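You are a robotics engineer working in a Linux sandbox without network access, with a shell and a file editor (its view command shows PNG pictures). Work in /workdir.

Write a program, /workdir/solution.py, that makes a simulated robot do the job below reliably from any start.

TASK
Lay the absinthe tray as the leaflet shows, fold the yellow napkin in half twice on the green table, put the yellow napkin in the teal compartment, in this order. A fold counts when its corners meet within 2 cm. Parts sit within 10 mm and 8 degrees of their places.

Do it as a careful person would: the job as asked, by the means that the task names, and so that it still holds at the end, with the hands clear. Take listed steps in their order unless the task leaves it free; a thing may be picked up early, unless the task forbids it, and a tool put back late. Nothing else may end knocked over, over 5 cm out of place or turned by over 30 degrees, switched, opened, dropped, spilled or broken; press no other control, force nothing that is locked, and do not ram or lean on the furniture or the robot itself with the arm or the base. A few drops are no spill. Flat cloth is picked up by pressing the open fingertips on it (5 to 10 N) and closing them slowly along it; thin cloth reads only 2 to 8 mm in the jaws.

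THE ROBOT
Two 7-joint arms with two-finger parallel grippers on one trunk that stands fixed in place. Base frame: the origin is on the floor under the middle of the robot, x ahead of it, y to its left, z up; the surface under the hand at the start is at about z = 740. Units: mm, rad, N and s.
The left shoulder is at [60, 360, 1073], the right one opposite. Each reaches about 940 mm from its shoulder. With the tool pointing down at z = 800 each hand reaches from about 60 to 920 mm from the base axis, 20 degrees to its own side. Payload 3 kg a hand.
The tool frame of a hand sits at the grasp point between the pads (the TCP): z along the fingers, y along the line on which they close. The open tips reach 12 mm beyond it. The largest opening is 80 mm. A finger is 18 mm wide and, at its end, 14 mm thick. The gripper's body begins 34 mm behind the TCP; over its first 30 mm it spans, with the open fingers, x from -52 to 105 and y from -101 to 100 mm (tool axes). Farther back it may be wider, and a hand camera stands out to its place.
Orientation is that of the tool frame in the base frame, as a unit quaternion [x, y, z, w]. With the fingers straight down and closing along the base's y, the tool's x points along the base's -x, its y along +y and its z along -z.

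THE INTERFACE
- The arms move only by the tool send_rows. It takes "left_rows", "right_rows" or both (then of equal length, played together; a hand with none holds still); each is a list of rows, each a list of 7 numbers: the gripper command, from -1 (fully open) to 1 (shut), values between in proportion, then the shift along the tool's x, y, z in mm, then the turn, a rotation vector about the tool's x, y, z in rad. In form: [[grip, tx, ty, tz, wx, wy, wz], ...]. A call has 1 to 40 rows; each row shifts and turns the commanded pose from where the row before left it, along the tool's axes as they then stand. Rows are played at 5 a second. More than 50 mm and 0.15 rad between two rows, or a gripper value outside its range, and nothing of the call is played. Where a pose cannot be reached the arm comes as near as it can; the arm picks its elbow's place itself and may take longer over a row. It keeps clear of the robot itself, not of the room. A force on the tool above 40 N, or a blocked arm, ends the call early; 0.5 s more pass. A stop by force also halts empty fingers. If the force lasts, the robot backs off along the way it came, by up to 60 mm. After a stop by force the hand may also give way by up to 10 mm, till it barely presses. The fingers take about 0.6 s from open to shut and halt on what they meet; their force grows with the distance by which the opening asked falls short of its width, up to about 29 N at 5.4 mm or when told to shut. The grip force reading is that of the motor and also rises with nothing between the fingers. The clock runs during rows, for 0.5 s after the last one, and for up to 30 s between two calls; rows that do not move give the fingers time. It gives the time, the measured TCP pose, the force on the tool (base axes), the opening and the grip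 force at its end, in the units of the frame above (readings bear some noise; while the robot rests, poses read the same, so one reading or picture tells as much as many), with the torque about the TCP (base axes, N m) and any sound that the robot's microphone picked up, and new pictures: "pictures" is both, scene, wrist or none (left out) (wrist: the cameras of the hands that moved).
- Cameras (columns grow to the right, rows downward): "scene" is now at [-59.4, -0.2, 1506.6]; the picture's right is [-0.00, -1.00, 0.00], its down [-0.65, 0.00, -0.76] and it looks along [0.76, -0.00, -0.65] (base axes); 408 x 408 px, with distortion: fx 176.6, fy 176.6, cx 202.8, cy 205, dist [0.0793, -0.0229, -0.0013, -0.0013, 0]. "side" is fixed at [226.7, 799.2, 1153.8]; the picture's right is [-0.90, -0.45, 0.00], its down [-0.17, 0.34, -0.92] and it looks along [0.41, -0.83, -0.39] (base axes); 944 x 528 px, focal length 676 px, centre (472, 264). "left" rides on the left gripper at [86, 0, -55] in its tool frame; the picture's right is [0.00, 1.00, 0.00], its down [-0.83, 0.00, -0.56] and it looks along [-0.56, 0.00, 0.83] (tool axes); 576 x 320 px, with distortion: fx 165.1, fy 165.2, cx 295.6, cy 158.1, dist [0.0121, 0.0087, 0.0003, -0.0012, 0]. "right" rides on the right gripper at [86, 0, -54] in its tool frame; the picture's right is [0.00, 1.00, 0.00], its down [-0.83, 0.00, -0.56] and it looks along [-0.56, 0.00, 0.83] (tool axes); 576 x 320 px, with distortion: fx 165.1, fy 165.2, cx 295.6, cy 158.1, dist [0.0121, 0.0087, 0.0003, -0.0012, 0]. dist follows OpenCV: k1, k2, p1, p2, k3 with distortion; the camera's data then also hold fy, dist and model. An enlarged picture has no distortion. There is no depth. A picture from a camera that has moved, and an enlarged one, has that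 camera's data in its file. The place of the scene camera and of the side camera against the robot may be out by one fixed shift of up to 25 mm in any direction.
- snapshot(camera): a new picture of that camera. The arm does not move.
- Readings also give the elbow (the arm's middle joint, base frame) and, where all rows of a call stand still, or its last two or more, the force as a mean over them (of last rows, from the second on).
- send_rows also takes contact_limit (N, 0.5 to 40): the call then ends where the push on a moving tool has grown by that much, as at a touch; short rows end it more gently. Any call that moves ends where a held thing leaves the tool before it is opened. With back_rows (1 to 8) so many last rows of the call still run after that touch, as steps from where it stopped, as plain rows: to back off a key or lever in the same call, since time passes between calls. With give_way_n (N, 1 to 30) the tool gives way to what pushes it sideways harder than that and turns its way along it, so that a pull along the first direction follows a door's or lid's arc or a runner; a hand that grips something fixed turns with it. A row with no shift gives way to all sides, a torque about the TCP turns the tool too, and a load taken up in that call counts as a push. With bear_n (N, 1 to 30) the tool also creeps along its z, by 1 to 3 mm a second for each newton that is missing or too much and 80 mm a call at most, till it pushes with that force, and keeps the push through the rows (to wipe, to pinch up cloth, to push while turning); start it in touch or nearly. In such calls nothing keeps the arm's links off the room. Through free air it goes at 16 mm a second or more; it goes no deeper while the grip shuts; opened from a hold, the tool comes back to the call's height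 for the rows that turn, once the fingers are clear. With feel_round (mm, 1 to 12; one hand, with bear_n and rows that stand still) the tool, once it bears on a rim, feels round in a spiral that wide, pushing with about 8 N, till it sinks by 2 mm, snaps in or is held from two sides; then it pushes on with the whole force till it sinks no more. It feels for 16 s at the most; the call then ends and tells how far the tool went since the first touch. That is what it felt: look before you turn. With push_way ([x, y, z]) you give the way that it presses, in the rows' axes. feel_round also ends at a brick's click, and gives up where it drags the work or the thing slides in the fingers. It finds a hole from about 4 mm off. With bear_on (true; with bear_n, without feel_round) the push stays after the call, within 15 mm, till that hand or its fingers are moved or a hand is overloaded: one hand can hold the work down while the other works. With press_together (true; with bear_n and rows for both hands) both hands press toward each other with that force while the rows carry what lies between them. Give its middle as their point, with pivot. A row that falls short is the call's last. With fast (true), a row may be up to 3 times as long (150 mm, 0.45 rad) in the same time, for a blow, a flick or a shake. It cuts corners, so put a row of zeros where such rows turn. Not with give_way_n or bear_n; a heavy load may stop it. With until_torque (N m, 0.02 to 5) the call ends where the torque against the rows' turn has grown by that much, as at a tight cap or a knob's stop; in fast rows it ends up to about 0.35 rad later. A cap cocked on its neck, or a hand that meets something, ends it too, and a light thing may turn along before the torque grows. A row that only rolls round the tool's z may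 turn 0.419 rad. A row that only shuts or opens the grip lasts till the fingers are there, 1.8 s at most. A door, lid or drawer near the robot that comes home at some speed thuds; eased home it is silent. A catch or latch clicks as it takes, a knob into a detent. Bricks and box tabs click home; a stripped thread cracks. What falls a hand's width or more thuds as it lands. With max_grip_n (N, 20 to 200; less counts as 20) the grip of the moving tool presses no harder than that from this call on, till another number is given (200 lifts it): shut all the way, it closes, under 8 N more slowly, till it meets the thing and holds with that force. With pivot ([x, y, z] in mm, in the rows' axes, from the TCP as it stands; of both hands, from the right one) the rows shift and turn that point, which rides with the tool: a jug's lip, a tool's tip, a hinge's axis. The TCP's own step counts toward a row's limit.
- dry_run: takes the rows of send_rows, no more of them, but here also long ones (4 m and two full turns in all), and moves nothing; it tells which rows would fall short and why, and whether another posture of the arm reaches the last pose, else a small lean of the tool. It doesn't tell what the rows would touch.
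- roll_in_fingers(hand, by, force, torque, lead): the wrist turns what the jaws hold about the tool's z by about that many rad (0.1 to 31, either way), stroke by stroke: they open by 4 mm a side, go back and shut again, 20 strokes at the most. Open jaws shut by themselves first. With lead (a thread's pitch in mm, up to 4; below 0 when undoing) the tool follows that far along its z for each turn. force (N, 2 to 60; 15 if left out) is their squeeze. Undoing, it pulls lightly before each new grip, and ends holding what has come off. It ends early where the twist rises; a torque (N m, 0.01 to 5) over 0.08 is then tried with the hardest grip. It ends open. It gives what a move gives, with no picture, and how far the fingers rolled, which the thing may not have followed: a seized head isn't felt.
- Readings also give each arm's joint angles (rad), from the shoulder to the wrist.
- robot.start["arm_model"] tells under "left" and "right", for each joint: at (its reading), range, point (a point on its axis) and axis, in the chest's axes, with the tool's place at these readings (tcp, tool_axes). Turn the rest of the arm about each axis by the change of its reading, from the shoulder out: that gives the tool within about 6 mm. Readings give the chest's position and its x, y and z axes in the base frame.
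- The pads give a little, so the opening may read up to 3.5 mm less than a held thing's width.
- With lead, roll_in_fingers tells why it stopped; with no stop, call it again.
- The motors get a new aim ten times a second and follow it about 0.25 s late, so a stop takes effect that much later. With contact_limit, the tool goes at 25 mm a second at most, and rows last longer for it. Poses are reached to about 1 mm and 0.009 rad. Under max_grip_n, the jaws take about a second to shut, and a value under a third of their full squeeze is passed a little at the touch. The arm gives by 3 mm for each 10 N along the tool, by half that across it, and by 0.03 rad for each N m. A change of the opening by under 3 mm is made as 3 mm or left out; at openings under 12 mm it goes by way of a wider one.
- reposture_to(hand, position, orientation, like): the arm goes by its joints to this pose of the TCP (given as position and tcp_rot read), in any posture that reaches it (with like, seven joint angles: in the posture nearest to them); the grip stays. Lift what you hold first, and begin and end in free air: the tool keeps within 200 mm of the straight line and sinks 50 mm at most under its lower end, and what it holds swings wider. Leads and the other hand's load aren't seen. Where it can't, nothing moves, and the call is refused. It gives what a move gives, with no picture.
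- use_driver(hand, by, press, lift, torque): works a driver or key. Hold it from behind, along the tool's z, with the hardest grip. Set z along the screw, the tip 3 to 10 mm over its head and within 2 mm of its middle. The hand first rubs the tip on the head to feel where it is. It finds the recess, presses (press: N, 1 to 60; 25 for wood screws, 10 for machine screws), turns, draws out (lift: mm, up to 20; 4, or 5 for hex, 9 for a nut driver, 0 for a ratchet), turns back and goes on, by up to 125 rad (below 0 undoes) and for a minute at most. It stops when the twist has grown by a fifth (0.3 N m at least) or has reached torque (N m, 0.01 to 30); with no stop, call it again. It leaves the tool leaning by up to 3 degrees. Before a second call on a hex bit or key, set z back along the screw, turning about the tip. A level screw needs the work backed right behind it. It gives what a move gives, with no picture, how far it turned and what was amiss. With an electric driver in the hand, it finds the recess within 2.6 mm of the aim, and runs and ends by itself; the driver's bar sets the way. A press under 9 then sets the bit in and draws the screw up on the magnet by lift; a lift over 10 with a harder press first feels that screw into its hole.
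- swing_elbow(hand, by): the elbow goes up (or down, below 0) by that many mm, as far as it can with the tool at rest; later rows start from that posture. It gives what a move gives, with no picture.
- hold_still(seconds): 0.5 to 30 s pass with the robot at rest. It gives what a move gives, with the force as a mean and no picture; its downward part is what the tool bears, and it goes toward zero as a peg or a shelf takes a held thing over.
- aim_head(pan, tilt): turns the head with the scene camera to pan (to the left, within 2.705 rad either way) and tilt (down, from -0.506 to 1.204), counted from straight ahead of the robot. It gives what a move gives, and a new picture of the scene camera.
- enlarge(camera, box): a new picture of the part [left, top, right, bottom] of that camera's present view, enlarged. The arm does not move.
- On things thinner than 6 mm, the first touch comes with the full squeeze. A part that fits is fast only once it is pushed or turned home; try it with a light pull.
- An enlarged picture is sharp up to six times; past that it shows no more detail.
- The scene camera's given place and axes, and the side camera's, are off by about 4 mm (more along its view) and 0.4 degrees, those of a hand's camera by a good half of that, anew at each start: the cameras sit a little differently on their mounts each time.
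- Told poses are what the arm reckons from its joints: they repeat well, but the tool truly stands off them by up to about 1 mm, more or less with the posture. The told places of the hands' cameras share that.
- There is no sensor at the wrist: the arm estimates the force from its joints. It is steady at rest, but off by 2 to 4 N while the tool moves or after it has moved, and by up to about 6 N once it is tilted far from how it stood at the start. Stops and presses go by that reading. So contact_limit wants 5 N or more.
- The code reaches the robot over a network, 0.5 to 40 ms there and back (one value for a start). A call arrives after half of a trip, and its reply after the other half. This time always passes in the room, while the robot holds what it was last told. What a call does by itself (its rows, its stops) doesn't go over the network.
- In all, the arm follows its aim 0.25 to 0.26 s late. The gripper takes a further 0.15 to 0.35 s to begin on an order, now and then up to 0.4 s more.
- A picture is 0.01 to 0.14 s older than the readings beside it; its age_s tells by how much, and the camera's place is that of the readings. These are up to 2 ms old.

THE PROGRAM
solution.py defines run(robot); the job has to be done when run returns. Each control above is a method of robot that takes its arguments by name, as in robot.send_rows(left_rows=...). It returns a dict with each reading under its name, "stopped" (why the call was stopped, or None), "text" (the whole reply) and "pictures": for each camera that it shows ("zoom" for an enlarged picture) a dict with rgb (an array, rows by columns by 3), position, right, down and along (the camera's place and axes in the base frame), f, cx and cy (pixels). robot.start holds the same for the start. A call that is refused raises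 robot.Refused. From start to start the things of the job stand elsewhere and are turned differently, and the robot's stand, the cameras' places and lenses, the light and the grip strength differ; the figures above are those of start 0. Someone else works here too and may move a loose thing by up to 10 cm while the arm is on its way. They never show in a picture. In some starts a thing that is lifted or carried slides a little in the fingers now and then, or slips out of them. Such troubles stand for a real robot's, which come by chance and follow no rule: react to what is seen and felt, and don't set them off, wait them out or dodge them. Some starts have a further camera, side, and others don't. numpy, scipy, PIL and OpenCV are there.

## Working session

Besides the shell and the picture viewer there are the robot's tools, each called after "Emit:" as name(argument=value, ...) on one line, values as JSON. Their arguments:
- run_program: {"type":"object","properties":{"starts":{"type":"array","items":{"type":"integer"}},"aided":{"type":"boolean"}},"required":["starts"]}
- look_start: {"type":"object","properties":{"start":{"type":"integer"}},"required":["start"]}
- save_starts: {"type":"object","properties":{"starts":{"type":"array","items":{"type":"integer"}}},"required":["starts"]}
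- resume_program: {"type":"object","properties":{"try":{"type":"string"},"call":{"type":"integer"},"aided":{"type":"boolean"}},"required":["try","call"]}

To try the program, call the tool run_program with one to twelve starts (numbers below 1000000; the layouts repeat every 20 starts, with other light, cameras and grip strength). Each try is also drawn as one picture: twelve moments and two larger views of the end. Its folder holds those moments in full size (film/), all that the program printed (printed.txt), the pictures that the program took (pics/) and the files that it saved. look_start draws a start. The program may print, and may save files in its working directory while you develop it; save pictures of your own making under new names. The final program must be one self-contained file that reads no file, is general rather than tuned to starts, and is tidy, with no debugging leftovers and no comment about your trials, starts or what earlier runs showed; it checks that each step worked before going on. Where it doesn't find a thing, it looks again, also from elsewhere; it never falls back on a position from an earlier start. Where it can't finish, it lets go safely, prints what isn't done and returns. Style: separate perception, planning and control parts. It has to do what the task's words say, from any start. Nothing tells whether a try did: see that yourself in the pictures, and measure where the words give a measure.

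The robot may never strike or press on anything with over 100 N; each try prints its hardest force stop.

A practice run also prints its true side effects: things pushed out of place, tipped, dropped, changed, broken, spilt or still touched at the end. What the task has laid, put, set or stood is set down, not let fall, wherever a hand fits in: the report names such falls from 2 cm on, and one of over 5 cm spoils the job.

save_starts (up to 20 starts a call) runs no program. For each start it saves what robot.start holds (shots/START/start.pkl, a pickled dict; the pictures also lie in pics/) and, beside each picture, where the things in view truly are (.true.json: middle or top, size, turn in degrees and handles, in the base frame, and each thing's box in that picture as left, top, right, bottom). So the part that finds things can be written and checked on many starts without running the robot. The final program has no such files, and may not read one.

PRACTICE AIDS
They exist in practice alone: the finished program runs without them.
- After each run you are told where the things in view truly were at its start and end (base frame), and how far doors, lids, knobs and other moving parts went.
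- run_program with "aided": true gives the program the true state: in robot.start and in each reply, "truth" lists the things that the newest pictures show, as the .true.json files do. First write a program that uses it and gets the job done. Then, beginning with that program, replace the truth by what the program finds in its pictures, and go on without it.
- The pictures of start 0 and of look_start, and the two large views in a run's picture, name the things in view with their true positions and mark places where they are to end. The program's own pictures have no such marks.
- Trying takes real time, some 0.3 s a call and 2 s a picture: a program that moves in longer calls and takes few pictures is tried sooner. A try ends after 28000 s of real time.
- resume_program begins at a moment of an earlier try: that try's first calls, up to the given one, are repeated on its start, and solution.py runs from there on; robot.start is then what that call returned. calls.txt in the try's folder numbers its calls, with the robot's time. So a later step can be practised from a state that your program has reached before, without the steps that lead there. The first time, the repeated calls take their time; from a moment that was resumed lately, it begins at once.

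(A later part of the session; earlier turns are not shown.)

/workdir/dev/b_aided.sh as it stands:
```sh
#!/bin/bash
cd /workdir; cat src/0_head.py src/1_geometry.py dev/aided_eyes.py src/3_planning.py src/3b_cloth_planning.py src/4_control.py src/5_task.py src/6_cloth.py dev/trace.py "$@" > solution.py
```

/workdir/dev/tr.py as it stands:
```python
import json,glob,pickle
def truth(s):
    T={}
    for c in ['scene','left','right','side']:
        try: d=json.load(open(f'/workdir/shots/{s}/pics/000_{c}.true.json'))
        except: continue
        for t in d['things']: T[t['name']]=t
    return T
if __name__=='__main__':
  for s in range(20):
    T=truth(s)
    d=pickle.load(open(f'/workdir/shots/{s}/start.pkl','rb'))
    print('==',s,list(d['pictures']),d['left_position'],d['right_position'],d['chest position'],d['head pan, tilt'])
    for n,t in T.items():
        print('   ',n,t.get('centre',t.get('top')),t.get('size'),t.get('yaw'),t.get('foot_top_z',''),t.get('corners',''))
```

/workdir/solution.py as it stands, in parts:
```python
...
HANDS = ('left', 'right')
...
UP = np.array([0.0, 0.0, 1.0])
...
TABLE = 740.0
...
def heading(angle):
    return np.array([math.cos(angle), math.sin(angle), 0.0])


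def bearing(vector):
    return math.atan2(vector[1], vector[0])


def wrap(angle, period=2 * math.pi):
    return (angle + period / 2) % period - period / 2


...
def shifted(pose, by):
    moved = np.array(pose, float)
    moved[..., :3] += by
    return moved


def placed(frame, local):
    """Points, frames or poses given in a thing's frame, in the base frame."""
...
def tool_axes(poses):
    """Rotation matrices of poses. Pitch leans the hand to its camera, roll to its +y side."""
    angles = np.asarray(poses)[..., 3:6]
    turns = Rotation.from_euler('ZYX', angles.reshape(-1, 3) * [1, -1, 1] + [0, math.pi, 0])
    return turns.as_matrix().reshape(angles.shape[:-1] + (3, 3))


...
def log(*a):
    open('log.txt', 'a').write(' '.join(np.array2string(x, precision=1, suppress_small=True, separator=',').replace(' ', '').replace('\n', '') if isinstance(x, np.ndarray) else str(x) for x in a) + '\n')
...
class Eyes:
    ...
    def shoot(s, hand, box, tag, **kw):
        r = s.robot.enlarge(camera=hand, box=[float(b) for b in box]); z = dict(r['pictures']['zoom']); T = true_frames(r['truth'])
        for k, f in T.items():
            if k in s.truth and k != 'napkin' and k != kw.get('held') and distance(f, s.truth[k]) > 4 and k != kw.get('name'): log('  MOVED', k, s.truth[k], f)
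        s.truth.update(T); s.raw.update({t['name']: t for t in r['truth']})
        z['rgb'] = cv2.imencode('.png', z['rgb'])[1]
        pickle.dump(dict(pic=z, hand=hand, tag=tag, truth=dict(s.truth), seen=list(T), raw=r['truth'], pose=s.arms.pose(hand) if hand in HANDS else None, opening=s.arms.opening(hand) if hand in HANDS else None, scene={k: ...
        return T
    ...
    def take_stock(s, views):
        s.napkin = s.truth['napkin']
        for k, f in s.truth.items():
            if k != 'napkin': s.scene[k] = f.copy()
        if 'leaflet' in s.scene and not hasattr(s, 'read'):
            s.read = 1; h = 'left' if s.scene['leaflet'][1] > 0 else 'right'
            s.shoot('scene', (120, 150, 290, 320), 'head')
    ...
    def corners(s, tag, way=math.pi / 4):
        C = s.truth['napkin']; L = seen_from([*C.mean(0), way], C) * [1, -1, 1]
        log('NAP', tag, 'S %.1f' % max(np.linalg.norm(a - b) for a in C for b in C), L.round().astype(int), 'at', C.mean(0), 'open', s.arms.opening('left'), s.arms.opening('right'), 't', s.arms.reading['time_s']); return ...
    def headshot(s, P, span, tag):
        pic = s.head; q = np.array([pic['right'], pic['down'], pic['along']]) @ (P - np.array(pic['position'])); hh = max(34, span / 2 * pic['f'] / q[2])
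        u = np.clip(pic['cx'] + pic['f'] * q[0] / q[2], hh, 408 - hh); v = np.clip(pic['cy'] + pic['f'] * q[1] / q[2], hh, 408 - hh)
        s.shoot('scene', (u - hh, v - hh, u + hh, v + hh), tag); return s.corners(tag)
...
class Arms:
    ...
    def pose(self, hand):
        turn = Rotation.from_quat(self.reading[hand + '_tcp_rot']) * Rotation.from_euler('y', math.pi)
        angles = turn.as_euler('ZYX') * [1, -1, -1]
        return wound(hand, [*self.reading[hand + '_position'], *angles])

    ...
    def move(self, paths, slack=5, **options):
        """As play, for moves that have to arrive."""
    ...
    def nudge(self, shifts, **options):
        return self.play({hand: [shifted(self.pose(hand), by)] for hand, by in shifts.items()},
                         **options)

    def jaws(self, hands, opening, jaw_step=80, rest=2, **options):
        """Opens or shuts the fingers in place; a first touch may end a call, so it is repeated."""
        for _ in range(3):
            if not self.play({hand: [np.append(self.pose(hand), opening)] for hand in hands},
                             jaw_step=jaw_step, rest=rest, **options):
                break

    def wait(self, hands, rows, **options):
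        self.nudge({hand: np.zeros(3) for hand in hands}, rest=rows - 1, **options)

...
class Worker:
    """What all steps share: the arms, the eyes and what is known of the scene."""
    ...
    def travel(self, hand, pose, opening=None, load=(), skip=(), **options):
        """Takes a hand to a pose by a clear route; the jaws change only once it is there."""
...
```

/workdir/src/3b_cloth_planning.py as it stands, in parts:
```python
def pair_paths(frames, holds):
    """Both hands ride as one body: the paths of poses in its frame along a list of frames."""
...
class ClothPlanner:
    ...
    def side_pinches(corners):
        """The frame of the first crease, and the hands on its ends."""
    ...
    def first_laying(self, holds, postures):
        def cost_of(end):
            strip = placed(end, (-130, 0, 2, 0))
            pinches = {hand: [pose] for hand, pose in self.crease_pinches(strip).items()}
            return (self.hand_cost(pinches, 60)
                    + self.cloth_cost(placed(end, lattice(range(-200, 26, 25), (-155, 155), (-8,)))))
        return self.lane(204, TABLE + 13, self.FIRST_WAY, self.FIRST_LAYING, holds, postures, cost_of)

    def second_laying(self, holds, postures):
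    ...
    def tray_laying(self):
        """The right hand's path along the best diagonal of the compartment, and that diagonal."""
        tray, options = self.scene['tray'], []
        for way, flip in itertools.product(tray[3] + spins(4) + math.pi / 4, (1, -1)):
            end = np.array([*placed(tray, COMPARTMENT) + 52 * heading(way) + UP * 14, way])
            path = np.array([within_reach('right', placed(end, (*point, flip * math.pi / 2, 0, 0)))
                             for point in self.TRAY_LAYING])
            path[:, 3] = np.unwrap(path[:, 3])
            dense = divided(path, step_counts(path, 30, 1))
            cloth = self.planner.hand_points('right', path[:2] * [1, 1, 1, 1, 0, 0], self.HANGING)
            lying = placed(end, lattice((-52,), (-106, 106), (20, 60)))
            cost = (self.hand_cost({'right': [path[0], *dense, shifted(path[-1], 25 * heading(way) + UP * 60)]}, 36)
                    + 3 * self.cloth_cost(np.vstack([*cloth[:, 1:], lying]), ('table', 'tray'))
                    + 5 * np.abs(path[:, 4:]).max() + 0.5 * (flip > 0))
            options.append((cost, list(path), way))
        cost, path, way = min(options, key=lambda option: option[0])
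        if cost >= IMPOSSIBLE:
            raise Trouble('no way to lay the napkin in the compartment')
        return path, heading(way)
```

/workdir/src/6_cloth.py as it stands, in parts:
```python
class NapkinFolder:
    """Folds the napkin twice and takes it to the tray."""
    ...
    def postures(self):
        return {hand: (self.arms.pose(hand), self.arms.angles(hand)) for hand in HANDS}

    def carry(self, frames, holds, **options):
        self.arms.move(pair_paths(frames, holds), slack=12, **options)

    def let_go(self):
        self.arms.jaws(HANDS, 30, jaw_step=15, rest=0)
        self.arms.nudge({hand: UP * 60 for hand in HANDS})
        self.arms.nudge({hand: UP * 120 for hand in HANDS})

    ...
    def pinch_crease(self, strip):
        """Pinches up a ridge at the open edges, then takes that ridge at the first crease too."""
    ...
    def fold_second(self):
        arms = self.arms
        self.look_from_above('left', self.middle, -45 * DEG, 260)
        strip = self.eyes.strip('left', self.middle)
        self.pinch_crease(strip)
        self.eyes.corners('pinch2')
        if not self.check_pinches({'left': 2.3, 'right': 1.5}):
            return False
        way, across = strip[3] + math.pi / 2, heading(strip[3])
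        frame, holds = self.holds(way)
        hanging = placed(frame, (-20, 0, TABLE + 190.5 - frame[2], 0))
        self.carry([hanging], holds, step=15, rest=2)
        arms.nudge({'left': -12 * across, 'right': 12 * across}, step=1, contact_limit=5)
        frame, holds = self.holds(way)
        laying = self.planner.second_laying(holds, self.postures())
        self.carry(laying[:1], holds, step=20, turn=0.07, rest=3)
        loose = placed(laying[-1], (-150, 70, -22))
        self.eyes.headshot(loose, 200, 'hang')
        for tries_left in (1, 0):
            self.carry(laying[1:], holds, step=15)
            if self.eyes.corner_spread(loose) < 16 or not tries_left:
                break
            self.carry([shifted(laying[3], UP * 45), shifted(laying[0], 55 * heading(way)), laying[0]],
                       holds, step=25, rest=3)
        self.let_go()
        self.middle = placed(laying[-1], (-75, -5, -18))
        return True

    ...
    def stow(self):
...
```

```bash
cd /workdir; cat dev/aided_eyes.py dev/trace.py dev/pk.py dev/fk.sh
```

```text
import pickle, os
KEYS = dict(carafe='carafe', saucer='saucer', glass='glass', spoon='slotted spoon', cube='cube', rest='rest', tray='tray', leaflet='leaflet', table='table', napkin='napkin')
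def log(*a):
    open('log.txt', 'a').write(' '.join(np.array2string(x, precision=1, suppress_small=True, separator=',').replace(' ', '').replace('\n', '') if isinstance(x, np.ndarray) else str(x) for x in a) + '\n')
def true_frames(truth):
    out = {}
    for t in truth or []:
        for k, e in KEYS.items():
            if not t['name'].endswith(e): continue
            if k == 'napkin': out[k] = np.array(t['own_corners']); continue
            if k == 'table': out[k] = np.array([t['top'][0] - 350, t['top'][1], 740, 0.]); continue
            yaw = t['yaw'] * DEG + dict(spoon=math.pi, rest=math.pi / 2, leaflet=math.pi / 2).get(k, 0)
            f = np.array([*t['centre'][:2], t['foot_top_z'][0], wrap(yaw)])
            if k == 'leaflet': f = placed(f, (-96.5, 0, 0, 0))
            out[k] = f
    return out
class Eyes:
    def __init__(s, robot, arms):
        s.robot, s.arms, s.scene, s.n = robot, arms, {}, 0
        s.mount = {}; s.truth = true_frames(robot.start['truth']); s.raw = {}
        for h in HANDS:
            pic = robot.start['pictures'][h]; p = arms.pose(h); R = tool_axes(p)
            s.mount[h] = (R.T @ (np.array(pic['position']) - p[:3]), R.T @ np.array([pic['right'], pic['down'], pic['along']]).T, pic)
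        s.head = robot.start['pictures']['scene']
        os.makedirs('v', exist_ok=True)
    def shoot(s, hand, box, tag, **kw):
        r = s.robot.enlarge(camera=hand, box=[float(b) for b in box]); z = dict(r['pictures']['zoom']); T = true_frames(r['truth'])
        for k, f in T.items():
            if k in s.truth and k != 'napkin' and k != kw.get('held') and distance(f, s.truth[k]) > 4 and k != kw.get('name'): log('  MOVED', k, s.truth[k], f)
        s.truth.update(T); s.raw.update({t['name']: t for t in r['truth']})
        z['rgb'] = cv2.imencode('.png', z['rgb'])[1]
        pickle.dump(dict(pic=z, hand=hand, tag=tag, truth=dict(s.truth), seen=list(T), raw=r['truth'], pose=s.arms.pose(hand) if hand in HANDS else None, opening=s.arms.opening(hand) if hand in HANDS else None, scene={k: v.copy() for k, v in s.scene.items()}, **kw), open('v/%03d_%s.pkl' % (s.n, tag), 'wb')); s.n += 1
        return T
    def box(s, hand, P, span):
        t, A, pic = s.mount[hand]; p = s.arms.pose(hand); R = tool_axes(p); q = (R @ A).T @ (P - p[:3] - R @ t); H, W = pic['rgb'].shape[:2]
        hh = np.clip(span / 2 * pic['f'] / q[2], H / 12, H / 2); hw = hh * W / H
        u = np.clip(pic['cx'] + pic['f'] * q[0] / q[2], hw, W - hw); v = np.clip(pic['cy'] + pic['f'] * q[1] / q[2], hh, H - hh)
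        return u - hw, v - hh, u + hw, v + hh
    def overview(s, hand):
        pic = s.mount[hand][2]; hh = 100; hw = 180; u, v = pic['cx'], 320 - hh - 18
        s.shoot(hand, (u - hw, v - hh, u + hw, v + hh), 'survey')
    def take_stock(s, views):
        s.napkin = s.truth['napkin']
        for k, f in s.truth.items():
            if k != 'napkin': s.scene[k] = f.copy()
        if 'leaflet' in s.scene and not hasattr(s, 'read'):
            s.read = 1; h = 'left' if s.scene['leaflet'][1] > 0 else 'right'
            s.shoot('scene', (120, 150, 290, 320), 'head')
    def find(s, hand, name, span):
        old = s.scene[name].copy(); T = s.shoot(hand, s.box(hand, old[:3] + UP * HEIGHT[name], span), 'find_' + name, name=name, span=span)
        if name not in T: raise Trouble('the %s is not where it was' % name)
        s.scene[name] = T[name].copy()
        if SYMMETRY[name] == 24: s.scene[name][3] = old[3]
        elif name == 'cube': s.scene[name][3] = old[3] + wrap(T[name][3] - old[3], math.pi / 2)
        d = s.scene[name] - old; d[3] = wrap(d[3]) / DEG
        log('find', hand, name, span, s.scene[name], 'd', d, 'tilt', s.tilt(name))
        return s.scene[name]
    def tilt(s, name): return [t.get('tilt') for n, t in s.raw.items() if n.endswith(KEYS[name])][0]
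    def inhand(s, hand, name, tag):
        t = [t for n, t in s.raw.items() if n.endswith(KEYS[name])][0]; p = s.arms.pose(hand)
        log('  held', name, tag, (np.array(t['centre']) - p[:3]) @ tool_axes(p), 'yaw %.0f' % (wrap(t['yaw'] * DEG - p[3]) / DEG), 'tilt', t.get('tilt'), 'foot', t['foot_top_z'][0], 'open', s.arms.opening(hand), 'z %.1f' % p[2], 'F', s.arms.reading[hand + '_contact_force'])
    def dev(s, hand, name, tag):
        s.shoot(hand, (0, 0, 576, 320), tag + '_' + name, held=name); s.inhand(hand, name, tag)
    def before_setting_down(s, hand, name, held, final):
        T = s.shoot(hand, (0, 0, 576, 320), 'hover_' + name, held=name, final=final, grasp=held); s.inhand(hand, name, 'hover')
        for k in ('tray', 'saucer', 'glass', 'spoon'):
            if k in T and k != name: s.scene[k] = T[k].copy()
        return held
    def corners(s, tag, way=math.pi / 4):
        C = s.truth['napkin']; L = seen_from([*C.mean(0), way], C) * [1, -1, 1]
        log('NAP', tag, 'S %.1f' % max(np.linalg.norm(a - b) for a in C for b in C), L.round().astype(int), 'at', C.mean(0), 'open', s.arms.opening('left'), s.arms.opening('right'), 't', s.arms.reading['time_s']); return C
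    def headshot(s, P, span, tag):
        pic = s.head; q = np.array([pic['right'], pic['down'], pic['along']]) @ (P - np.array(pic['position'])); hh = max(34, span / 2 * pic['f'] / q[2])
        u = np.clip(pic['cx'] + pic['f'] * q[0] / q[2], hh, 408 - hh); v = np.clip(pic['cy'] + pic['f'] * q[1] / q[2], hh, 408 - hh)
        s.shoot('scene', (u - hh, v - hh, u + hh, v + hh), tag); return s.corners(tag)
    def flat_napkin(s, hand, P):
        s.shoot(hand, s.box(hand, P, 420), 'flat'); s.napkin = s.truth['napkin']; return s.napkin
    def napkin_sides(s, corners):
        for h, k in zip(HANDS, ((0, 3), (1, 2))): s.shoot(h, s.box(h, corners[list(k)].mean(0), 230), 'side')
        return s.truth['napkin']
    def strip(s, hand, P):
        s.shoot(hand, s.box(hand, P, 240), 'strip'); C = s.corners('strip'); c = C[0] + C[3] - C[1] - C[2]
        return np.array([*C.mean(0)[:2], TABLE + 1, bearing(c) - math.pi / 2])
    def corner_spread(s, P):
        C = s.headshot(P, 150, 'held'); return max(np.linalg.norm(a - b) for a in C for b in C)
    def folded(s, hand, P):
        s.shoot(hand, s.box(hand, P, 330), 'folded'); C = s.corners('folded'); z = pickle.load(open('v/%03d_folded.pkl' % (s.n - 1), 'rb'))['pic']
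        a = cv2.GaussianBlur(cv2.imdecode(z['rgb'], 1), (0, 0), 1).astype('f4'); m = ((a[..., 0] > a[..., 1] * 1.05) & (a[..., 1] > a[..., 2] * 1.7) & (a[..., 1] > a[..., 0] * .55) & (a[..., 0] > 40)).astype('u1')
        uv = max(cv2.findContours(m, cv2.RETR_EXTERNAL, cv2.CHAIN_APPROX_NONE)[0], key=cv2.contourArea)[:, 0] + .5
        v = ((uv - [z['cx'], z['cy']]) / z['f']) @ np.array([z['right'], z['down']]) + z['along']; O = z['position'] + v * ((746 - z['position'][2]) / v[:, 2:])
        X = C.mean(0); g = unit((np.array([t for n, t in s.raw.items() if n.endswith('napkin')][0]['centre']) - X) * [1, 1, 0]); F = [*X, bearing(g)]; L = seen_from(F, O)
        cuts = [L[abs(L[:, 0] - a) < 3, 1] for a in (130, 145, 160)]
        K = placed(F, (145 + np.mean([np.ptp(q) for q in cuts]) / 2, np.mean([(q.max() + q.min()) / 2 for q in cuts]), 0))
        return X, K
    def loose_corners_from_head(s, P):
        return s.headshot(P, 200, 'push').mean(0)
    def overhang(s, hand, P):
        s.shoot(hand, s.box(hand, P, 150), 'over'); C = s.corners('over'); return np.array([C[:, 0].min(), C[:, 1].mean(), 740])
    def napkin_in_tray(s, hand, P):
        s.shoot(hand, s.box(hand, P, 330), 'end'); s.corners('end')
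        log('   centre', seen_from(s.scene['tray'], [t for n, t in s.raw.items() if n.endswith('napkin')][0]['centre']) - COMPARTMENT); return True

_next = Planner.next_transfer
def _traced(self, name, napkin):
    import time; t = time.process_time(); m = _next(self, name, napkin)
    log('PLAN', name, m.hand, 'cost %.1f' % m.cost, 'spot', m.spot, 'yaw %.0f pitch %.0f rel roll %.0f spin %.0f' % (wrap(m.grasp[3] + self.scene[name][3]) / DEG, m.grasp[4] / DEG, m.release[5] / DEG, m.spin / DEG), 'cpu %.1f' % (time.process_time() - t)); return m
Planner.next_transfer = _traced
_play = Arms.play
def _tplay(self, paths, **kw):
    r = _play(self, paths, **kw)
    for h, p in paths.items():
        e = self.pose(h)[:3] - p[-1][:3]
        if r or np.linalg.norm(e) > 4: log('  STOP', h, str(r)[:70], e, self.pose(h), [t for t in self.reading['text'].split('\n') if 'short' in t])
    return r
Arms.play = _tplay
_lay = TrayLayer.lay
def _tlay(self, name):
    r = _lay(self, name)
    if r: log('LAID', name, np.array(self.planner.misfit(name)) * [1, 1, 1 / DEG], 't', self.arms.reading['time_s'])
    return r
TrayLayer.lay = _tlay

_lane = ClothPlanner.lane
def _tlane(self, *a):
    import time; t = time.process_time(); r = _lane(self, *a); log('LANE F', self.scene['table'][0], r[-1][:2], 'cpu %.1f' % (time.process_time() - t)); return r
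ClothPlanner.lane = _tlane
_run = run
def run(robot):
    import traceback
    try: _run(robot)
    except Exception: log(traceback.format_exc()); print('EXC')
import pickle,glob,cv2,numpy as np
def load(f):
    d=pickle.load(open(f,'rb')); d['pic']['rgb']=cv2.imdecode(d['pic']['rgb'],1); d['file']=f; return d
def sheet(ims,cols=3,w=None,out='/tmp/m.png',labels=None):
    ims=[np.ascontiguousarray(i if i.ndim==3 else np.dstack([i]*3)).astype('u1') for i in ims]
    if w: ims=[cv2.resize(i,(w,int(i.shape[0]*w/i.shape[1])),interpolation=cv2.INTER_AREA if w<i.shape[1] else cv2.INTER_CUBIC) for i in ims]
    H=max(i.shape[0] for i in ims); W=max(i.shape[1] for i in ims); rows=-(-len(ims)//cols); S=np.zeros((H*rows,W*cols,3),'u1')
    for k,i in enumerate(ims):
        if labels: i=i.copy(); cv2.putText(i,str(labels[k]),(3,13),0,.42,(255,0,255),1)
        S[k//cols*H:k//cols*H+i.shape[0],k%cols*W:k%cols*W+i.shape[1]]=i
    cv2.imwrite(out,S[...,::-1])
if __name__=='__main__':
    import sys
    fs=[f for p in sys.argv[3:] for f in sorted(glob.glob(p))]
    sheet([load(f)['pic']['rgb'] for f in fs],int(sys.argv[1]),int(sys.argv[2]),labels=[f.split('start')[-1].replace('/v/',' ')[:-4] for f in fs])
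rm -f /tmp/fake/log.txt; export OMP_NUM_THREADS=1; cd /workdir; bash dev/b_aided.sh; (python3 dev/fake.py 0 1 2 3 4 5 6 7 8 9 > /tmp/a.txt 2>&1 & python3 dev/fake.py 10 11 12 13 14 15 16 17 18 19 >/tmp/b.txt 2>&1; wait); cat /tmp/a.txt /tmp/b.txt | awk '/SHORT/{n++; if(n>2) next} !/SHORT|looking/{n=0} !/looking/{print}' | cut -c1-220
grep PLAN /tmp/fake/log.txt | awk '{print $NF}' | sort -n | tail -8 | xargs;  grep clamp /tmp/fake/log.txt | awk '{print $3}' | xargs; grep PLAN /tmp/fake/log.txt | awk '$5>6{print $2,$5}' | xargs
```

```bash
cd /workdir; cat dev/e38.py | head -150; cat dev/logs.py dev/off.py; ls runs/059_start241; grep NAP runs/059_start24[12]/log.txt
```

```text
def run(robot):
    d=Dev(robot); d.zoom('scene',[650,-150,740],700); H=('left','right')
    v=variant('e38'); P=dict(rise=25,wc=46,FC=3,atC=128,atO=3,FO=7,oc=-1)
    front=d.T('table')['top'][0]-350
    fold1r(d,[front+165,0],math.radians(-45),away=True); home(d)
    log(d,'f1',V(math.pi/4),V(-math.pi/4),P=v)
    roll,endz=[(0,8),(.35,14),(.7,45)][v//4]
    c,l=lay9(d,*grab5(d,pics=False,**P),np.array([front+255,-70,0]),0,y0=[0,30][v%2],roll=roll,endz=endz)
    let_go(d,c,l); LOG[-1].pop('P'); d.zoom('scene',[front+100,-30,740],260)
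    if v%4<2: stroke(d,c,l,c*6-l*[5,2][v%2],[1.5,5][v//4%2],'str')
    push_out2(d,front,36)
    tau=math.radians([21,32,45][v%3]); side=-1
    edge_clamp2(d,front,tau,side=side); peel(d,tau,side)
    o,ex,ey=tray_frame(d); air_lay2(d,o-ey*66,unit(-ex-ey))
#!/usr/bin/env python3
import sys,glob,json
skip=sys.argv[2].split(',') if len(sys.argv)>2 else []
for f in sorted(glob.glob('/workdir/runs/%s*/log.json'%sys.argv[1])):
    L=json.load(open(f)); print(f.split('/')[-2],[e['P'] for e in L if 'P' in e])
    for e in L:
        if e['tag'] in skip or 'C' not in e: continue
        z=e['tag'].startswith('hang')
        print('  %-7s'%e['tag'],' '.join('%d,%d'%(round(q[0]),round(q[1]))+(',%d'%q[2] if z else '') for q in e['C']),'S%d'%e['S'] if e['S'] else (e['o'],[v[1] for v in e.get('press',{}).values()]))
import numpy as np, json, cv2, glob
def load(f):
    f=sorted(glob.glob(f if f.startswith('/') else '/workdir/runs/'+f))[-1]
    d=json.load(open(f[:-4]+'.json')); d={k:(np.array(v) if isinstance(v,list) else v) for k,v in d.items()}
    d['rgb']=cv2.imread(f)[:,:,::-1].copy(); return d
def proj(c,P):
    q=(np.asarray(P,float)-c['position'])@np.array([c['right'],c['down'],c['along']]).T
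    x,y=q[...,0]/q[...,2],q[...,1]/q[...,2]
    if 'dist' in c:
        k1,k2,p1,p2,k3=c['dist']; r=x*x+y*y; s=1+k1*r+k2*r*r
        x,y=x*s+2*p1*x*y+p2*(r+2*x*x),y*s+p1*(r+2*y*y)+2*p2*x*y
    return np.stack([c['cx']+c['f']*x,c['cy']+c.get('fy',c['f'])*y],-1)
def plane(c,o,ex,ey,w,h,res,grid=10):
    u,v=np.meshgrid((np.arange(int(w/res))+.5)*res-w/2,(np.arange(int(h/res))+.5)*res-h/2)
    P=np.asarray(o,float)+u[...,None]*np.asarray(ex,float)+v[...,None]*np.asarray(ey,float)
    m=(proj(c,P)-.5).astype('f4'); im=cv2.remap(c['rgb'],m[...,0],m[...,1],cv2.INTER_CUBIC)
    if grid:
        ov=im.copy()
        for a in np.arange(-(w//2//grid)*grid,w/2,grid):
            x=int((a+w/2)/res); cv2.line(ov,(x,0),(x,im.shape[0]),(0,255,255) if a else (255,0,0),1); cv2.putText(im,str(int(a)),(x+1,10),0,.35,(255,255,0))
        for a in np.arange(-(h//2//grid)*grid,h/2,grid):
            y=int((a+h/2)/res); cv2.line(ov,(0,y),(im.shape[1],y),(0,255,255) if a else (255,0,0),1); cv2.putText(im,str(int(a)),(0,y-1),0,.35,(255,255,0))
        im=cv2.addWeighted(im,.75,ov,.25,0)
    return im
def save(im,f='/tmp/m.png'): cv2.imwrite(f,im[:,:,::-1])
def stack(ims,ax=1):
    n=max(i.shape[1-ax] for i in ims)
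    return np.concatenate([np.pad(i,((0,n-i.shape[0]),(0,0),(0,0)) if ax==1 else ((0,0),(0,n-i.shape[1]),(0,0))) for i in ims],ax)
calls.txt
film
film.png
log.txt
pics
printed.txt
solution.py
v
runs/059_start241/log.txt:NAP pinch1 S 433.0 [[-8,-216,0],[-212,7,0],[8,217,0],[212,-7,0]] at [511.2,6.8,741.] open 2.0 2.3 t 389.9
runs/059_start241/log.txt:NAP strip S 305.7 [[154,-6,1],[-148,-1,0],[-151,5,0],[145,1,0]] at [432.2,70.,741.2] open 79.8 30.2 t 413.2
runs/059_start241/log.txt:NAP pinch2 S 305.7 [[154,-6,1],[-148,-1,0],[-151,5,0],[145,1,0]] at [432.2,70.,741.2] open 3.2 2.6 t 449.0
runs/059_start241/log.txt:NAP hang S 18.4 [[5,-8,-1],[-7,0,4],[-2,9,-1],[5,-1,-1]] at [339.2,-48.8,797.2] open 3.2 2.6 t 457.0
runs/059_start241/log.txt:NAP held S 18.7 [[7,-10,-1],[-4,0,1],[-2,7,0],[0,3,-1]] at [384.,31.5,741.8] open 3.2 2.6 t 462.4
runs/059_start241/log.txt:NAP held S 18.1 [[5,-8,-1],[-2,0,1],[-3,8,1],[0,0,-1]] at [382.5,36.,742.] open 3.2 2.6 t 471.8
runs/059_start241/log.txt:NAP folded S 18.1 [[5,-8,-1],[-2,-1,1],[-3,8,1],[1,1,-1]] at [382.2,36.,742.] open 30.2 80.0 t 486.5
runs/059_start241/log.txt:NAP push S 18.1 [[5,-8,-1],[-2,-1,1],[-3,8,1],[1,1,-1]] at [382.2,36.,742.] open 30.2 44.1 t 492.0
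runs/059_start241/log.txt:NAP push S 18.8 [[5,-8,-1],[-2,0,1],[-4,8,1],[1,0,-1]] at [307.,35.5,742.] open 30.2 44.1 t 495.5
runs/059_start241/log.txt:NAP push S 19.2 [[5,-8,-2],[-3,-1,1],[-3,9,1],[1,0,-1]] at [285.2,34.5,741.8] open 30.2 44.1 t 496.6
runs/059_start241/log.txt:NAP over S 18.3 [[5,-8,-2],[-3,0,1],[-3,8,1],[1,0,-1]] at [291.2,31.8,741.8] open 30.2 80.0 t 502.5
runs/059_start241/log.txt:NAP hangX S 17.2 [[3,10,1],[-2,-4,5],[-2,-6,-5],[1,1,-2]] at [565.2,-193.,1000.8] open 30.2 3.2 t 523.5
runs/059_start241/log.txt:NAP end S 24.1 [[8,9,8],[-10,-1,-4],[-3,-7,-2],[5,-1,-1]] at [438.,-381.2,751.2] open 30.2 80.0 t 536.6
runs/059_start242/log.txt:NAP pinch1 S 433.0 [[-8,-216,0],[-212,7,0],[8,217,0],[212,-7,0]] at [611.2,56.8,741.] open 2.3 2.1 t 290.6
runs/059_start242/log.txt:NAP strip S 308.5 [[155,-6,0],[-148,0,0],[-153,4,0],[147,2,0]] at [530.8,109.2,741.5] open 79.6 30.4 t 319.2
runs/059_start242/log.txt:NAP pinch2 S 308.5 [[155,-6,0],[-148,0,0],[-153,4,0],[147,2,0]] at [530.8,109.2,741.5] open 3.9 2.9 t 354.9
runs/059_start242/log.txt:NAP hang S 19.0 [[7,-7,-1],[-8,3,1],[-6,6,0],[7,-2,-1]] at [442.,-9.2,795.8] open 3.9 2.9 t 362.6
runs/059_start242/log.txt:NAP held S 9.8 [[5,-4,-1],[-4,-2,1],[-2,1,0],[1,5,-1]] at [484.5,73.,741.8] open 3.9 3.1 t 367.9
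runs/059_start242/log.txt:NAP folded S 9.8 [[5,-4,-1],[-4,-2,1],[-2,1,0],[1,5,-1]] at [483.5,73.,741.8] open 30.4 79.8 t 382.6
runs/059_start242/log.txt:NAP push S 9.8 [[5,-4,-1],[-4,-2,1],[-2,1,0],[1,5,-1]] at [483.5,73.,741.8] open 30.4 43.7 t 388.6
runs/059_start242/log.txt:NAP push S 9.8 [[5,-4,-1],[-4,-2,1],[-2,1,0],[1,5,-1]] at [404.5,69.,741.8] open 30.4 43.7 t 392.3
runs/059_start242/log.txt:NAP push S 9.5 [[5,-3,-1],[-4,-3,1],[-2,1,1],[1,5,0]] at [384.8,65.,741.2] open 30.4 43.7 t 393.5
runs/059_start242/log.txt:NAP over S 10.2 [[5,-4,-1],[-4,-3,1],[-2,1,1],[1,6,0]] at [385.,65.,741.2] open 30.4 79.8 t 399.4
runs/059_start242/log.txt:NAP hangX S 14.6 [[-2,-4,-3],[2,-1,9],[0,2,0],[0,3,-5]] at [769.,-137.8,1008.2] open 30.4 3.6 t 421.6
runs/059_start242/log.txt:NAP end S 10.0 [[-3,-5,-1],[-2,1,1],[1,1,0],[4,3,-1]] at [632.5,-314.8,747.8] open 30.4 80.1 t 436.5
```

```bash
cd /workdir; grep -n "def variant" -A12 dev/lib.py; grep -n "def lay9" -A32 dev/lib.py; grep -n "def fold1r" -A40 dev/lib.py
```

```text
101:def variant(tag):
102-    import os
103-    for i in range(99):
104-        try:
105-            os.mkdir('/tmp/var_%s_%d'%(tag,i)); return i
106-        except FileExistsError: pass
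107-def clear_carafe(d,to=(800,560)):
108-    c=np.array(d.T('carafe')['centre']); c[2]=832; h='left'
109-    d.g[h]=grip_for(60); d.path(h,[(c+up*150-[60,0,0],tool()),(c+up*50,None),(c,None)])
110-    d.grip(h,0); d.state(h,'carafe'); q=np.array([*to,832.])
111-    d.path(h,[(c+up*160,None),(q+up*160,None),(q+up*20,None)]); d.go(h,q,step=5); d.grip(h,60); d.path(h,[(q+up*150,None),([600,300,1000],None)])
112-def pinch(d,spec,F=7,anchored=True,speed=4):
113-    """spec: hand -> (centre, R, w, inward unit)"""
651:def lay9(d,ho,hc,c,l,K,head,y0=0,roll=0,endz=8,slide=None):
652-    H=('left','right'); m=sum(d.pose(h)[0] for h in H)/2; m[2]=755.5
653-    pair_move(d,H,[(m-c*20+up*175,0)],step=15); d.still(H,2); nudge(d,{ho:-l*12,hc:l*12},12,rest=0,contact_limit=5)
654-    c2=V(head+math.pi/4); l2=V(head-math.pi/4); turn=head+math.pi/4-math.atan2(c[1],c[0])
655-    e=np.r_[K[:2],755.5]-l2*80; m2=e-c2*95+l2*y0*.5
656-    pt=lambda x,y,z: m2+c2*x+l2*y+up*z
657-    a=pt(-115,y0*.5,185); b=m-c*20+up*185
658-    pair_move(d,H,[(b+(a-b)*t,turn*t) for t in (.25,.5,.75,1)],step=20,turn=0.07); d.still(H,3); log(d,'hang0',c2,l2)
659-    P={h:d.pose(h) for h in H}; c0=sum(P[h][0] for h in H)/2; ax=np.cross(up,c2)
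660-    keys=((-115,y0*.5,140,0),(-105,y0*.5,130,0),(-10,0,max(55,endz+15),.6),(50,-y0*.3,endz,1),(95,-y0*.5,endz,1))
661-    d.both({h:[(pt(x,y,z)+P[h][0]-c0,Rot.from_rotvec(ax*roll*k).as_matrix()@P[h][1]) for x,y,z,k in keys] for h in H},step=15,quiet=True)
662-    log(d,'lay',c2,l2); return c2,l2
663-def stroke(d,c,l,D,F,tag,h='right',inset=45):
664-    X=corners(d).mean(0); g=unit(c+l); p=X+g*inset; p[2]=741; R=tool(math.atan2(g[1],g[0])); d.g[h]=grip_for(14)
665-    d.path(h,[(p+up*80,R),(p+up*28,R)],step=30); nudge(d,{h:-up*5}); P=press(d,{h:F},756)
666-    nudge(d,{h:D},6); log(d,tag+'a',c,l); nudge(d,{h:up*30},3,rest=0); log(d,tag,c,l,P=P[h])
667-def push_out2(d,front,over,h='right',w=44):
668-    tip,g=closed_tip(d,h); R=tool(math.atan2(g[1],g[0])); d.g[h]=grip_for(w); z=up*(753.5-741); a=tip+g*8+z; b=tip-g*(w/2-9)+z
669-    d.path(h,[(a+up*50,R),(a+up*8,R)],step=25); d.go(h,a,step=4); got=[]
670-    for k in range(4):
671-        X=corners(d).mean(0); need=(X[0]-front+over)/g[0]; got.append(round(need))
672-        if need<3: break
673-        b=b-g*need; d.go(h,b,step=8)
674-    d.zoom(h,b,130); d.path(h,[(b+g*15,None),(b+g*15+up*120,None)],step=20)
675-    log(d,'push',V(math.pi/4),V(-math.pi/4),P=(got,np.round(corners(d).mean(0)-[front,X[1],740]).tolist()))
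155:def fold1r(d,S,th,w=60,b=20,F=7,hang=172,drag=40,slant=0,delta=0,away=False):
156-    """lay the strip with its middle at S, crease toward the robot, turned by th"""
157-    H=('left','right')
158-    NL,NR,FR,FL=C=np.array(d.T('napkin')['own_corners']); M=C.mean(0)
159-    ex=unit((FL-NL)+(FR-NR)); ey=np.cross(up,ex); yaw=math.atan2(ex[1],ex[0])
160-    spec={'left':((NL+FL)/2-ey*b+ex*delta,tool(yaw-math.pi/2),w,ex),'right':((NR+FR)/2+ey*b+ex*delta,tool(yaw+math.pi/2),w,ex)}
161-    d.both({h:[(s[0]+up*200,s[1])] for h,s in spec.items()})
162-    pinch(d,spec,F,anchored=False)
163-    c=sum(d.pose(h)[0] for h in H)/2; l=V(th) if away else -V(th); a=th-yaw
164-    E=np.array([*S[:2],c[2]])+l*55
165-    A=E-l*(140+drag)
166-    c=c+ex*slant
167-    pair_move(d,H,[(c+up*140,0),(c+up*hang,0)],step=15,quiet=True)
168-    pair_move(d,H,[((c+A)/2+up*hang,a/2),(A+up*hang,a)],step=20,turn=0.08)
169-    d.still(H,3)
170-    pair_move(d,H,[(A+up*140,0),(E-l*120+up*97,0),(E+up*6,0)],step=15)
171-    d.grips(H,30,2)
172-    pair_move(d,H,[(E+up*60,0),(E+up*200,0)],step=40)
173-def close_on(d,H,w,F,speed=4):
174-    n=int(w/speed)
175-    for k in range(3):
176-        r=d.send({h:[[float(g),0,0,0,0,0,0] for g in np.linspace(grip_for(d.last[h+'_opening']),1,n+1)[1:]] for h in H},bear_n=F,quiet=True)
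177-        if not r['stopped']: break
178-        n=2
179-    for h in H: d.g[h]=1
180-    d.still(H,3)
181-def rel(C,o,a,b): return [(int(round((q-o)@a)),int(round((q-o)@b))) for q in C]
182-def corners(d):
183-    d.zoom('scene',[620,0,740],450); return np.array(d.T('napkin')['own_corners'])
184-def fold2(d,near=22,far=18,F=14,w=60,po=15,pc=10,lay=1,look=False,hang=147,speed=4,wc=None):
185-    H=('left','right')
186-    C=corners(d); NL,NR,FR,FL=C
187-    c=unit(NL+FL-NR-FR); c[2]=0; l=np.cross(up,c); M=C.mean(0); M[2]=741   # l: open edge -> crease
188-    ho,hc=('right','left') if l[1]>0 else ('left','right')
189-    yo=math.atan2(l[1],l[0]); yc=math.atan2(-l[1],-l[0])
190-    d.g[ho]=grip_for(w); d.g[hc]=grip_for(wc or w)
191-    d.go(ho,M+up*130+l*30,tool(yo))
192-    O=outline(d.zoom(ho,M+l*70,260))-M; s=O[abs(O@c)<35]@l
193-    a,b=np.median(s[s<70]),np.median(s[s>70]); print('f1',rel(C,M,c,l),'edges %.0f %.0f'%(a,b))
194-    Ro=tool(yo,math.radians(po)); Rc=tool(yc,math.radians(pc))
195-    co=M+l*(a+near); cc=M+l*(b-far)
```

```bash
cd /workdir; sed -i 's/for way, flip in itertools.product(tray\[3\] + spins(4) + math.pi \/ 4, (1, -1)):/for way in tray[3] + spins(4) + math.pi \/ 4:/; s/flip \* math.pi \/ 2/-math.pi \/ 2/; s/ + 0.5 \* (flip > 0))/)/' src/3b_cloth_planning.py
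sed -i "s/{'left': 2.3, 'right': 1.5}/{'left': 2.3, 'right': 2.1}/" src/6_cloth.py
cat > dev/c1.py <<'E'

def variant(tag):
    for i in range(99):
        try:
            os.mkdir('/tmp/var_%s_%d' % (tag, i)); return i
        except FileExistsError: pass
def tilted(pose, rotvec):
    R = Rotation.from_rotvec(rotvec) * Rotation.from_matrix(tool_axes(pose)) * Rotation.from_euler('y', math.pi)
    a = R.as_euler('ZYX') * [1, -1, -1]; a[0] = pose[3] + wrap(a[0] - pose[3]); return np.array([*pose[:3], *a])
def carry_r(f, end, keys, holds, **kw):
    keys = np.array(keys, float); frames = placed(end, keys * [1, 1, 1, 0]); P = pair_paths(frames, holds); ax = heading(end[3] + math.pi / 2)
    f.arms.move({h: [tilted(p, ax * r) for p, r in zip(P[h], keys[:, 3])] for h in HANDS}, slack=15, **kw)
def keys2(y0, kind):
    k = [(-210, -y0, 140, 0), (-200, -y0, 130, 0)]
    if kind == 0: return k + [(-105, -y0 / 2, 55, 0), (-45, -y0 / 5, 8, 0), (0, 0, 8, 0)]
    if kind == 1: return k + [(-105, -y0 / 2, 55, .2), (-45, -y0 / 5, 14, .35), (0, 0, 14, .35)]
    if kind == 2: return k + [(-105, -y0 / 2, 75, .5), (-45, -y0 / 5, 48, .8), (0, 0, 48, .8), (0, 0, 20, .35), (0, 0, 8, 0)]
    if kind == 3: return k + [(-150, -y0 / 2, 92, 0), (-105, 0, 55, 0), (-45, 0, 8, 0), (0, 0, 8, 0)]
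    if kind == 4: return k + [(-105, -y0 * .8, 55, 0), (-45, -y0 / 2, 8, 0), (0, 0, 8, 0)]
def fold1(f, kind):
    arms = f.arms; corners = f.eyes.truth['napkin']
    frame, holds = f.planner.side_pinches(corners)
    for hand, path in pair_paths([shifted(frame, UP * 190)], holds).items(): f.worker.travel(hand, path[0], 60)
    laying = f.planner.first_laying(holds, f.postures())
    f.carry([shifted(frame, UP * 50), shifted(frame, UP * 4)], holds, step=30)
    arms.wait(HANDS, 6, bear_n=7); arms.jaws(HANDS, 0, jaw_step=4, rest=0, bear_n=7); arms.wait(HANDS, 3)
    frame, holds = f.holds(frame[3]); hanging = shifted(frame, UP * 172)
    f.carry([hanging], holds, step=15)
    f.carry([(hanging + laying[0]) / 2, laying[0]], holds, step=20, turn=0.08, rest=3)
    k = [(-180, 0, 140, 0)]
    k += [[(-120, 0, 97, 0), (0, 0, 6, 0)], [(-120, 0, 97, .2), (-20, 0, 16, .4), (0, 0, 16, .4)],
          [(-120, 0, 97, .5), (-40, 0, 50, .8), (0, 0, 50, .8), (0, 0, 20, .35), (0, 0, 6, 0)],
          [(-120, 0, 97, .5), (-40, 0, 50, .8), (0, 0, 50, .8), (-8, 0, 20, .35), (-12, 0, 6, 0)]][kind]
    carry_r(f, shifted(laying[-1], -UP * 6), k, holds, step=15)
    f.let_go(); f.middle = placed(laying[-1], (-55, 0, -18))
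def fold2(f, lays):
    arms = f.arms; C = f.eyes.headshot(f.middle, 300, 'strip'); c = C[0] + C[3] - C[1] - C[2]
    strip = np.array([*C.mean(0)[:2], TABLE + 1, bearing(c) - math.pi / 2])
    f.pinch_crease(strip); f.eyes.corners('pinch2')
    way, across = strip[3] + math.pi / 2, heading(strip[3])
    frame, holds = f.holds(way)
    f.carry([placed(frame, (-20, 0, TABLE + 190.5 - frame[2], 0))], holds, step=15, rest=2)
    arms.nudge({'left': -12 * across, 'right': 12 * across}, step=1, contact_limit=5)
    frame, holds = f.holds(way)
    laying = f.planner.second_laying(holds, f.postures()); end = shifted(laying[-1], -UP * 8)
    loose = placed(laying[-1], (-150, 70, -22))
    for n, (y0, kind) in enumerate(lays):
        if n: carry_r(f, end, [(-105, -15, 100, 0), (-155, -y0, 185, 0), (-210, -y0, 185, 0)], holds, step=25, rest=3)
        else: f.carry([placed(end, (-210, -y0, 185, 0))], holds, step=20, turn=0.07, rest=3)
        carry_r(f, end, keys2(y0, kind), holds, step=15)
        f.eyes.headshot(loose, 150, 'lay_%d_%d' % (y0, kind))
    f.let_go(); f.middle = placed(laying[-1], (-75, -5, -18))
def run(robot):
    import traceback
    try:
        v = variant('c1'); w = Worker(robot); f = NapkinFolder(w); w.eyes.shoot('scene', (60, 120, 348, 408), 'head'); w.eyes.read = 1; w.eyes.take_stock([])
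        log('VAR', v); fold1(f, v % 4)
        L = [(45, 0), (45, 1), (45, 2), (65, 0), (30, 3), (45, 4)]
        fold2(f, L[v % 6:] + L[:v % 6])
        f.stow()
    except Exception: log(traceback.format_exc()); print('EXC')
E
bash dev/b_aided.sh dev/c1.py; python3 -c "import ast;ast.parse(open('solution.py').read())"; grep -n "def tray_laying" -A18 src/3b_cloth_planning.py; cat dev/fake.py | head -60
```

```text
127:    def tray_laying(self):
128-        """The right hand's path along the best diagonal of the compartment, and that diagonal."""
129-        tray, options = self.scene['tray'], []
130-        for way in tray[3] + spins(4) + math.pi / 4:
131-            end = np.array([*placed(tray, COMPARTMENT) + 52 * heading(way) + UP * 14, way])
132-            path = np.array([within_reach('right', placed(end, (*point, -math.pi / 2, 0, 0)))
133-                             for point in self.TRAY_LAYING])
134-            path[:, 3] = np.unwrap(path[:, 3])
135-            dense = divided(path, step_counts(path, 30, 1))
136-            cloth = self.planner.hand_points('right', path[:2] * [1, 1, 1, 1, 0, 0], self.HANGING)
137-            lying = placed(end, lattice((-52,), (-106, 106), (20, 60)))
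138-            cost = (self.hand_cost({'right': [path[0], *dense, shifted(path[-1], 25 * heading(way) + UP * 60)]}, 36)
139-                    + 3 * self.cloth_cost(np.vstack([*cloth[:, 1:], lying]), ('table', 'tray'))
140-                    + 5 * np.abs(path[:, 4:]).max())
141-            options.append((cost, list(path), way))
142-        cost, path, way = min(options, key=lambda option: option[0])
143-        if cost >= IMPOSSIBLE:
144-            raise Trouble('no way to lay the napkin in the compartment')
145-        return path, heading(way)
"""kinematic rehearsal of the whole program with a joint-level arm model"""
import sys,os,pickle,time; sys.path[:0]=['/workdir','/workdir/dev']; os.makedirs('/tmp/fake',exist_ok=True); os.chdir('/tmp/fake')
from solution import *
import solution
from tr import truth
np.set_printoptions(precision=2,suppress=True,linewidth=200)
class Chain:
    def __init__(s,m): s.at=np.array(m['at']); s.P=np.array(m['point'])+[0,0,1073]; s.A=np.array([unit(a) for a in m['axis']]); s.tcp=np.array(m['tcp'])+[0,0,1073]; s.R=np.array(m['tool_axes']).T; s.range=np.array(m['range'])
    def fk(s,q):
        R=np.eye(3); t=np.zeros(3); P=[];A=[]
        for p,a,Ri in zip(s.P,s.A,Rotation.from_rotvec(s.A*(q-s.at)[:,None]).as_matrix()):
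            P.append(R@p+t); A.append(R@a); t=t+R@(p-Ri@p); R=R@Ri
        x=R@s.tcp+t; P=np.array(P); A=np.array(A); s.pts=P
        return x,R@s.R,np.vstack([np.cross(A,x-P).T/1000,A.T])
    def step(s,q,X,RR,n=3):
        for i in range(n):
            x,R,J=s.fk(q); e=np.r_[(X-x)/1000,Rotation.from_matrix(RR@R.T).as_rotvec()]
            d=J.T@np.linalg.solve(J@J.T+1e-4*np.eye(6),e); d*=min(1,.25/max(1e-9,np.abs(d).max())); q=np.clip(q+d,*s.range.T)
        return q
class Refused(Exception): pass
class Fake:
    Refused=Refused
    def __init__(s,k):
        s.start=pickle.load(open(f'/workdir/shots/{k}/start.pkl','rb')); s.T=list(truth(k).values()); s.start['truth']=s.T; s.r=dict(s.start); s.calls=0; s.rows=0; s.rep=0; s.thick=3
        s.C={h:Chain(s.start['arm_model'][h]) for h in HANDS}; s.hist=[]; s.tag=''; s.short=0
    def put(s,h,q):
        x,R,_=s.C[h].fk(q); s.r[h+'_joint angles']=q; s.r[h+'_position']=x; s.r[h+'_tcp_rot']=Rotation.from_matrix(R).as_quat(); s.r[h+'_elbow']=s.C[h].pts[3]; s.hist.append((s.tag,h,q.copy(),x,s.C[h].pts[3].copy()))
    def send_rows(s,**kw):
        s.calls+=1; s.r['text']=''; s.r['stopped']=None
        for h in HANDS:
            X=np.array(s.r[h+'_position']); R=Rotation.from_quat(s.r[h+'_tcp_rot']); q=np.array(s.r[h+'_joint angles'])
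            for row in kw.get(h+'_rows',[]):
                assert np.linalg.norm(row[1:4])<=50 and np.linalg.norm(row[4:])<=.15,row
                for k in range(2):
                    q=s.C[h].step(q,X+R.apply(row[1:4])*(k+1)/2,(R*Rotation.from_rotvec(np.array(row[4:])*(k+1)/2)).as_matrix(),2+k)
                X=X+R.apply(row[1:4]); R=R*Rotation.from_rotvec(row[4:]); s.put(h,q); s.r[h+'_opening']=max(s.thick,40*(1-row[0])); s.rows+=1
                if np.linalg.norm(X-s.r[h+'_position'])>6: s.r['text']='fall short'; s.short+=1; print('   SHORT',s.tag,h,q,X); break
        return dict(s.r)
    def dry_run(s,**kw):
        for h in HANDS:
            X=np.array(s.r[h+'_position']); R=Rotation.from_quat(s.r[h+'_tcp_rot']); q=np.array(s.r[h+'_joint angles'])
            for row in kw.get(h+'_rows',[]):
                for k in range(8): q=s.C[h].step(q,X+R.apply(row[1:4])*(k+1)/8,(R*Rotation.from_rotvec(np.array(row[4:])*(k+1)/8)).as_matrix(),3)
                X=X+R.apply(row[1:4]); R=R*Rotation.from_rotvec(row[4:])
                if np.linalg.norm(X-s.C[h].fk(q)[0])>2: return dict(text='fall short')
        return dict(text='')
    def reposture_to(s,hand,position,orientation,like):
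        s.rep+=1; d=np.abs(np.array(like)-s.r[hand+'_joint angles']).max()
        q0=np.array(s.r[hand+'_joint angles']); q1=s.C[hand].step(np.array(like),np.array(position),Rotation.from_quat(orientation).as_matrix(),10); s.dev=max(getattr(s,'dev',0),np.linalg.norm(s.C[hand].fk((q0+q1)/2)[0]-position))
        if d>1.5: print('   big reposture',s.tag,hand,np.array(s.r[hand+'_joint angles']),np.array(position))
        s.put(hand,s.C[hand].step(np.array(like),np.array(position),Rotation.from_quat(orientation).as_matrix(),30)); return dict(s.r)
class FakeEyes:
    def __init__(s,robot,arms):
        s.robot=robot; s.scene=true_frames(robot.T); s.napkin=s.scene.pop('napkin'); s.arms=arms
        s.scene.setdefault('leaflet',np.array([s.scene['table'][0]+420,0,740,0.])); s.scene.setdefault('rest',placed(s.scene['spoon'],(-19,0,-18,math.pi/2)))
    def find(s,h,n,span): s.robot.thick=sum(GRIPS[n][2:])/2; return s.scene[n]
    def before_setting_down(s,h,n,held,f): return held
    def flat_napkin(s,h,P): s.robot.thick=3; return s.napkin
    def napkin_sides(s,c): return c
    def strip(s,h,P): return np.array([*P[:2]-75*heading(-45*DEG)[:2],741,-45*DEG])
```

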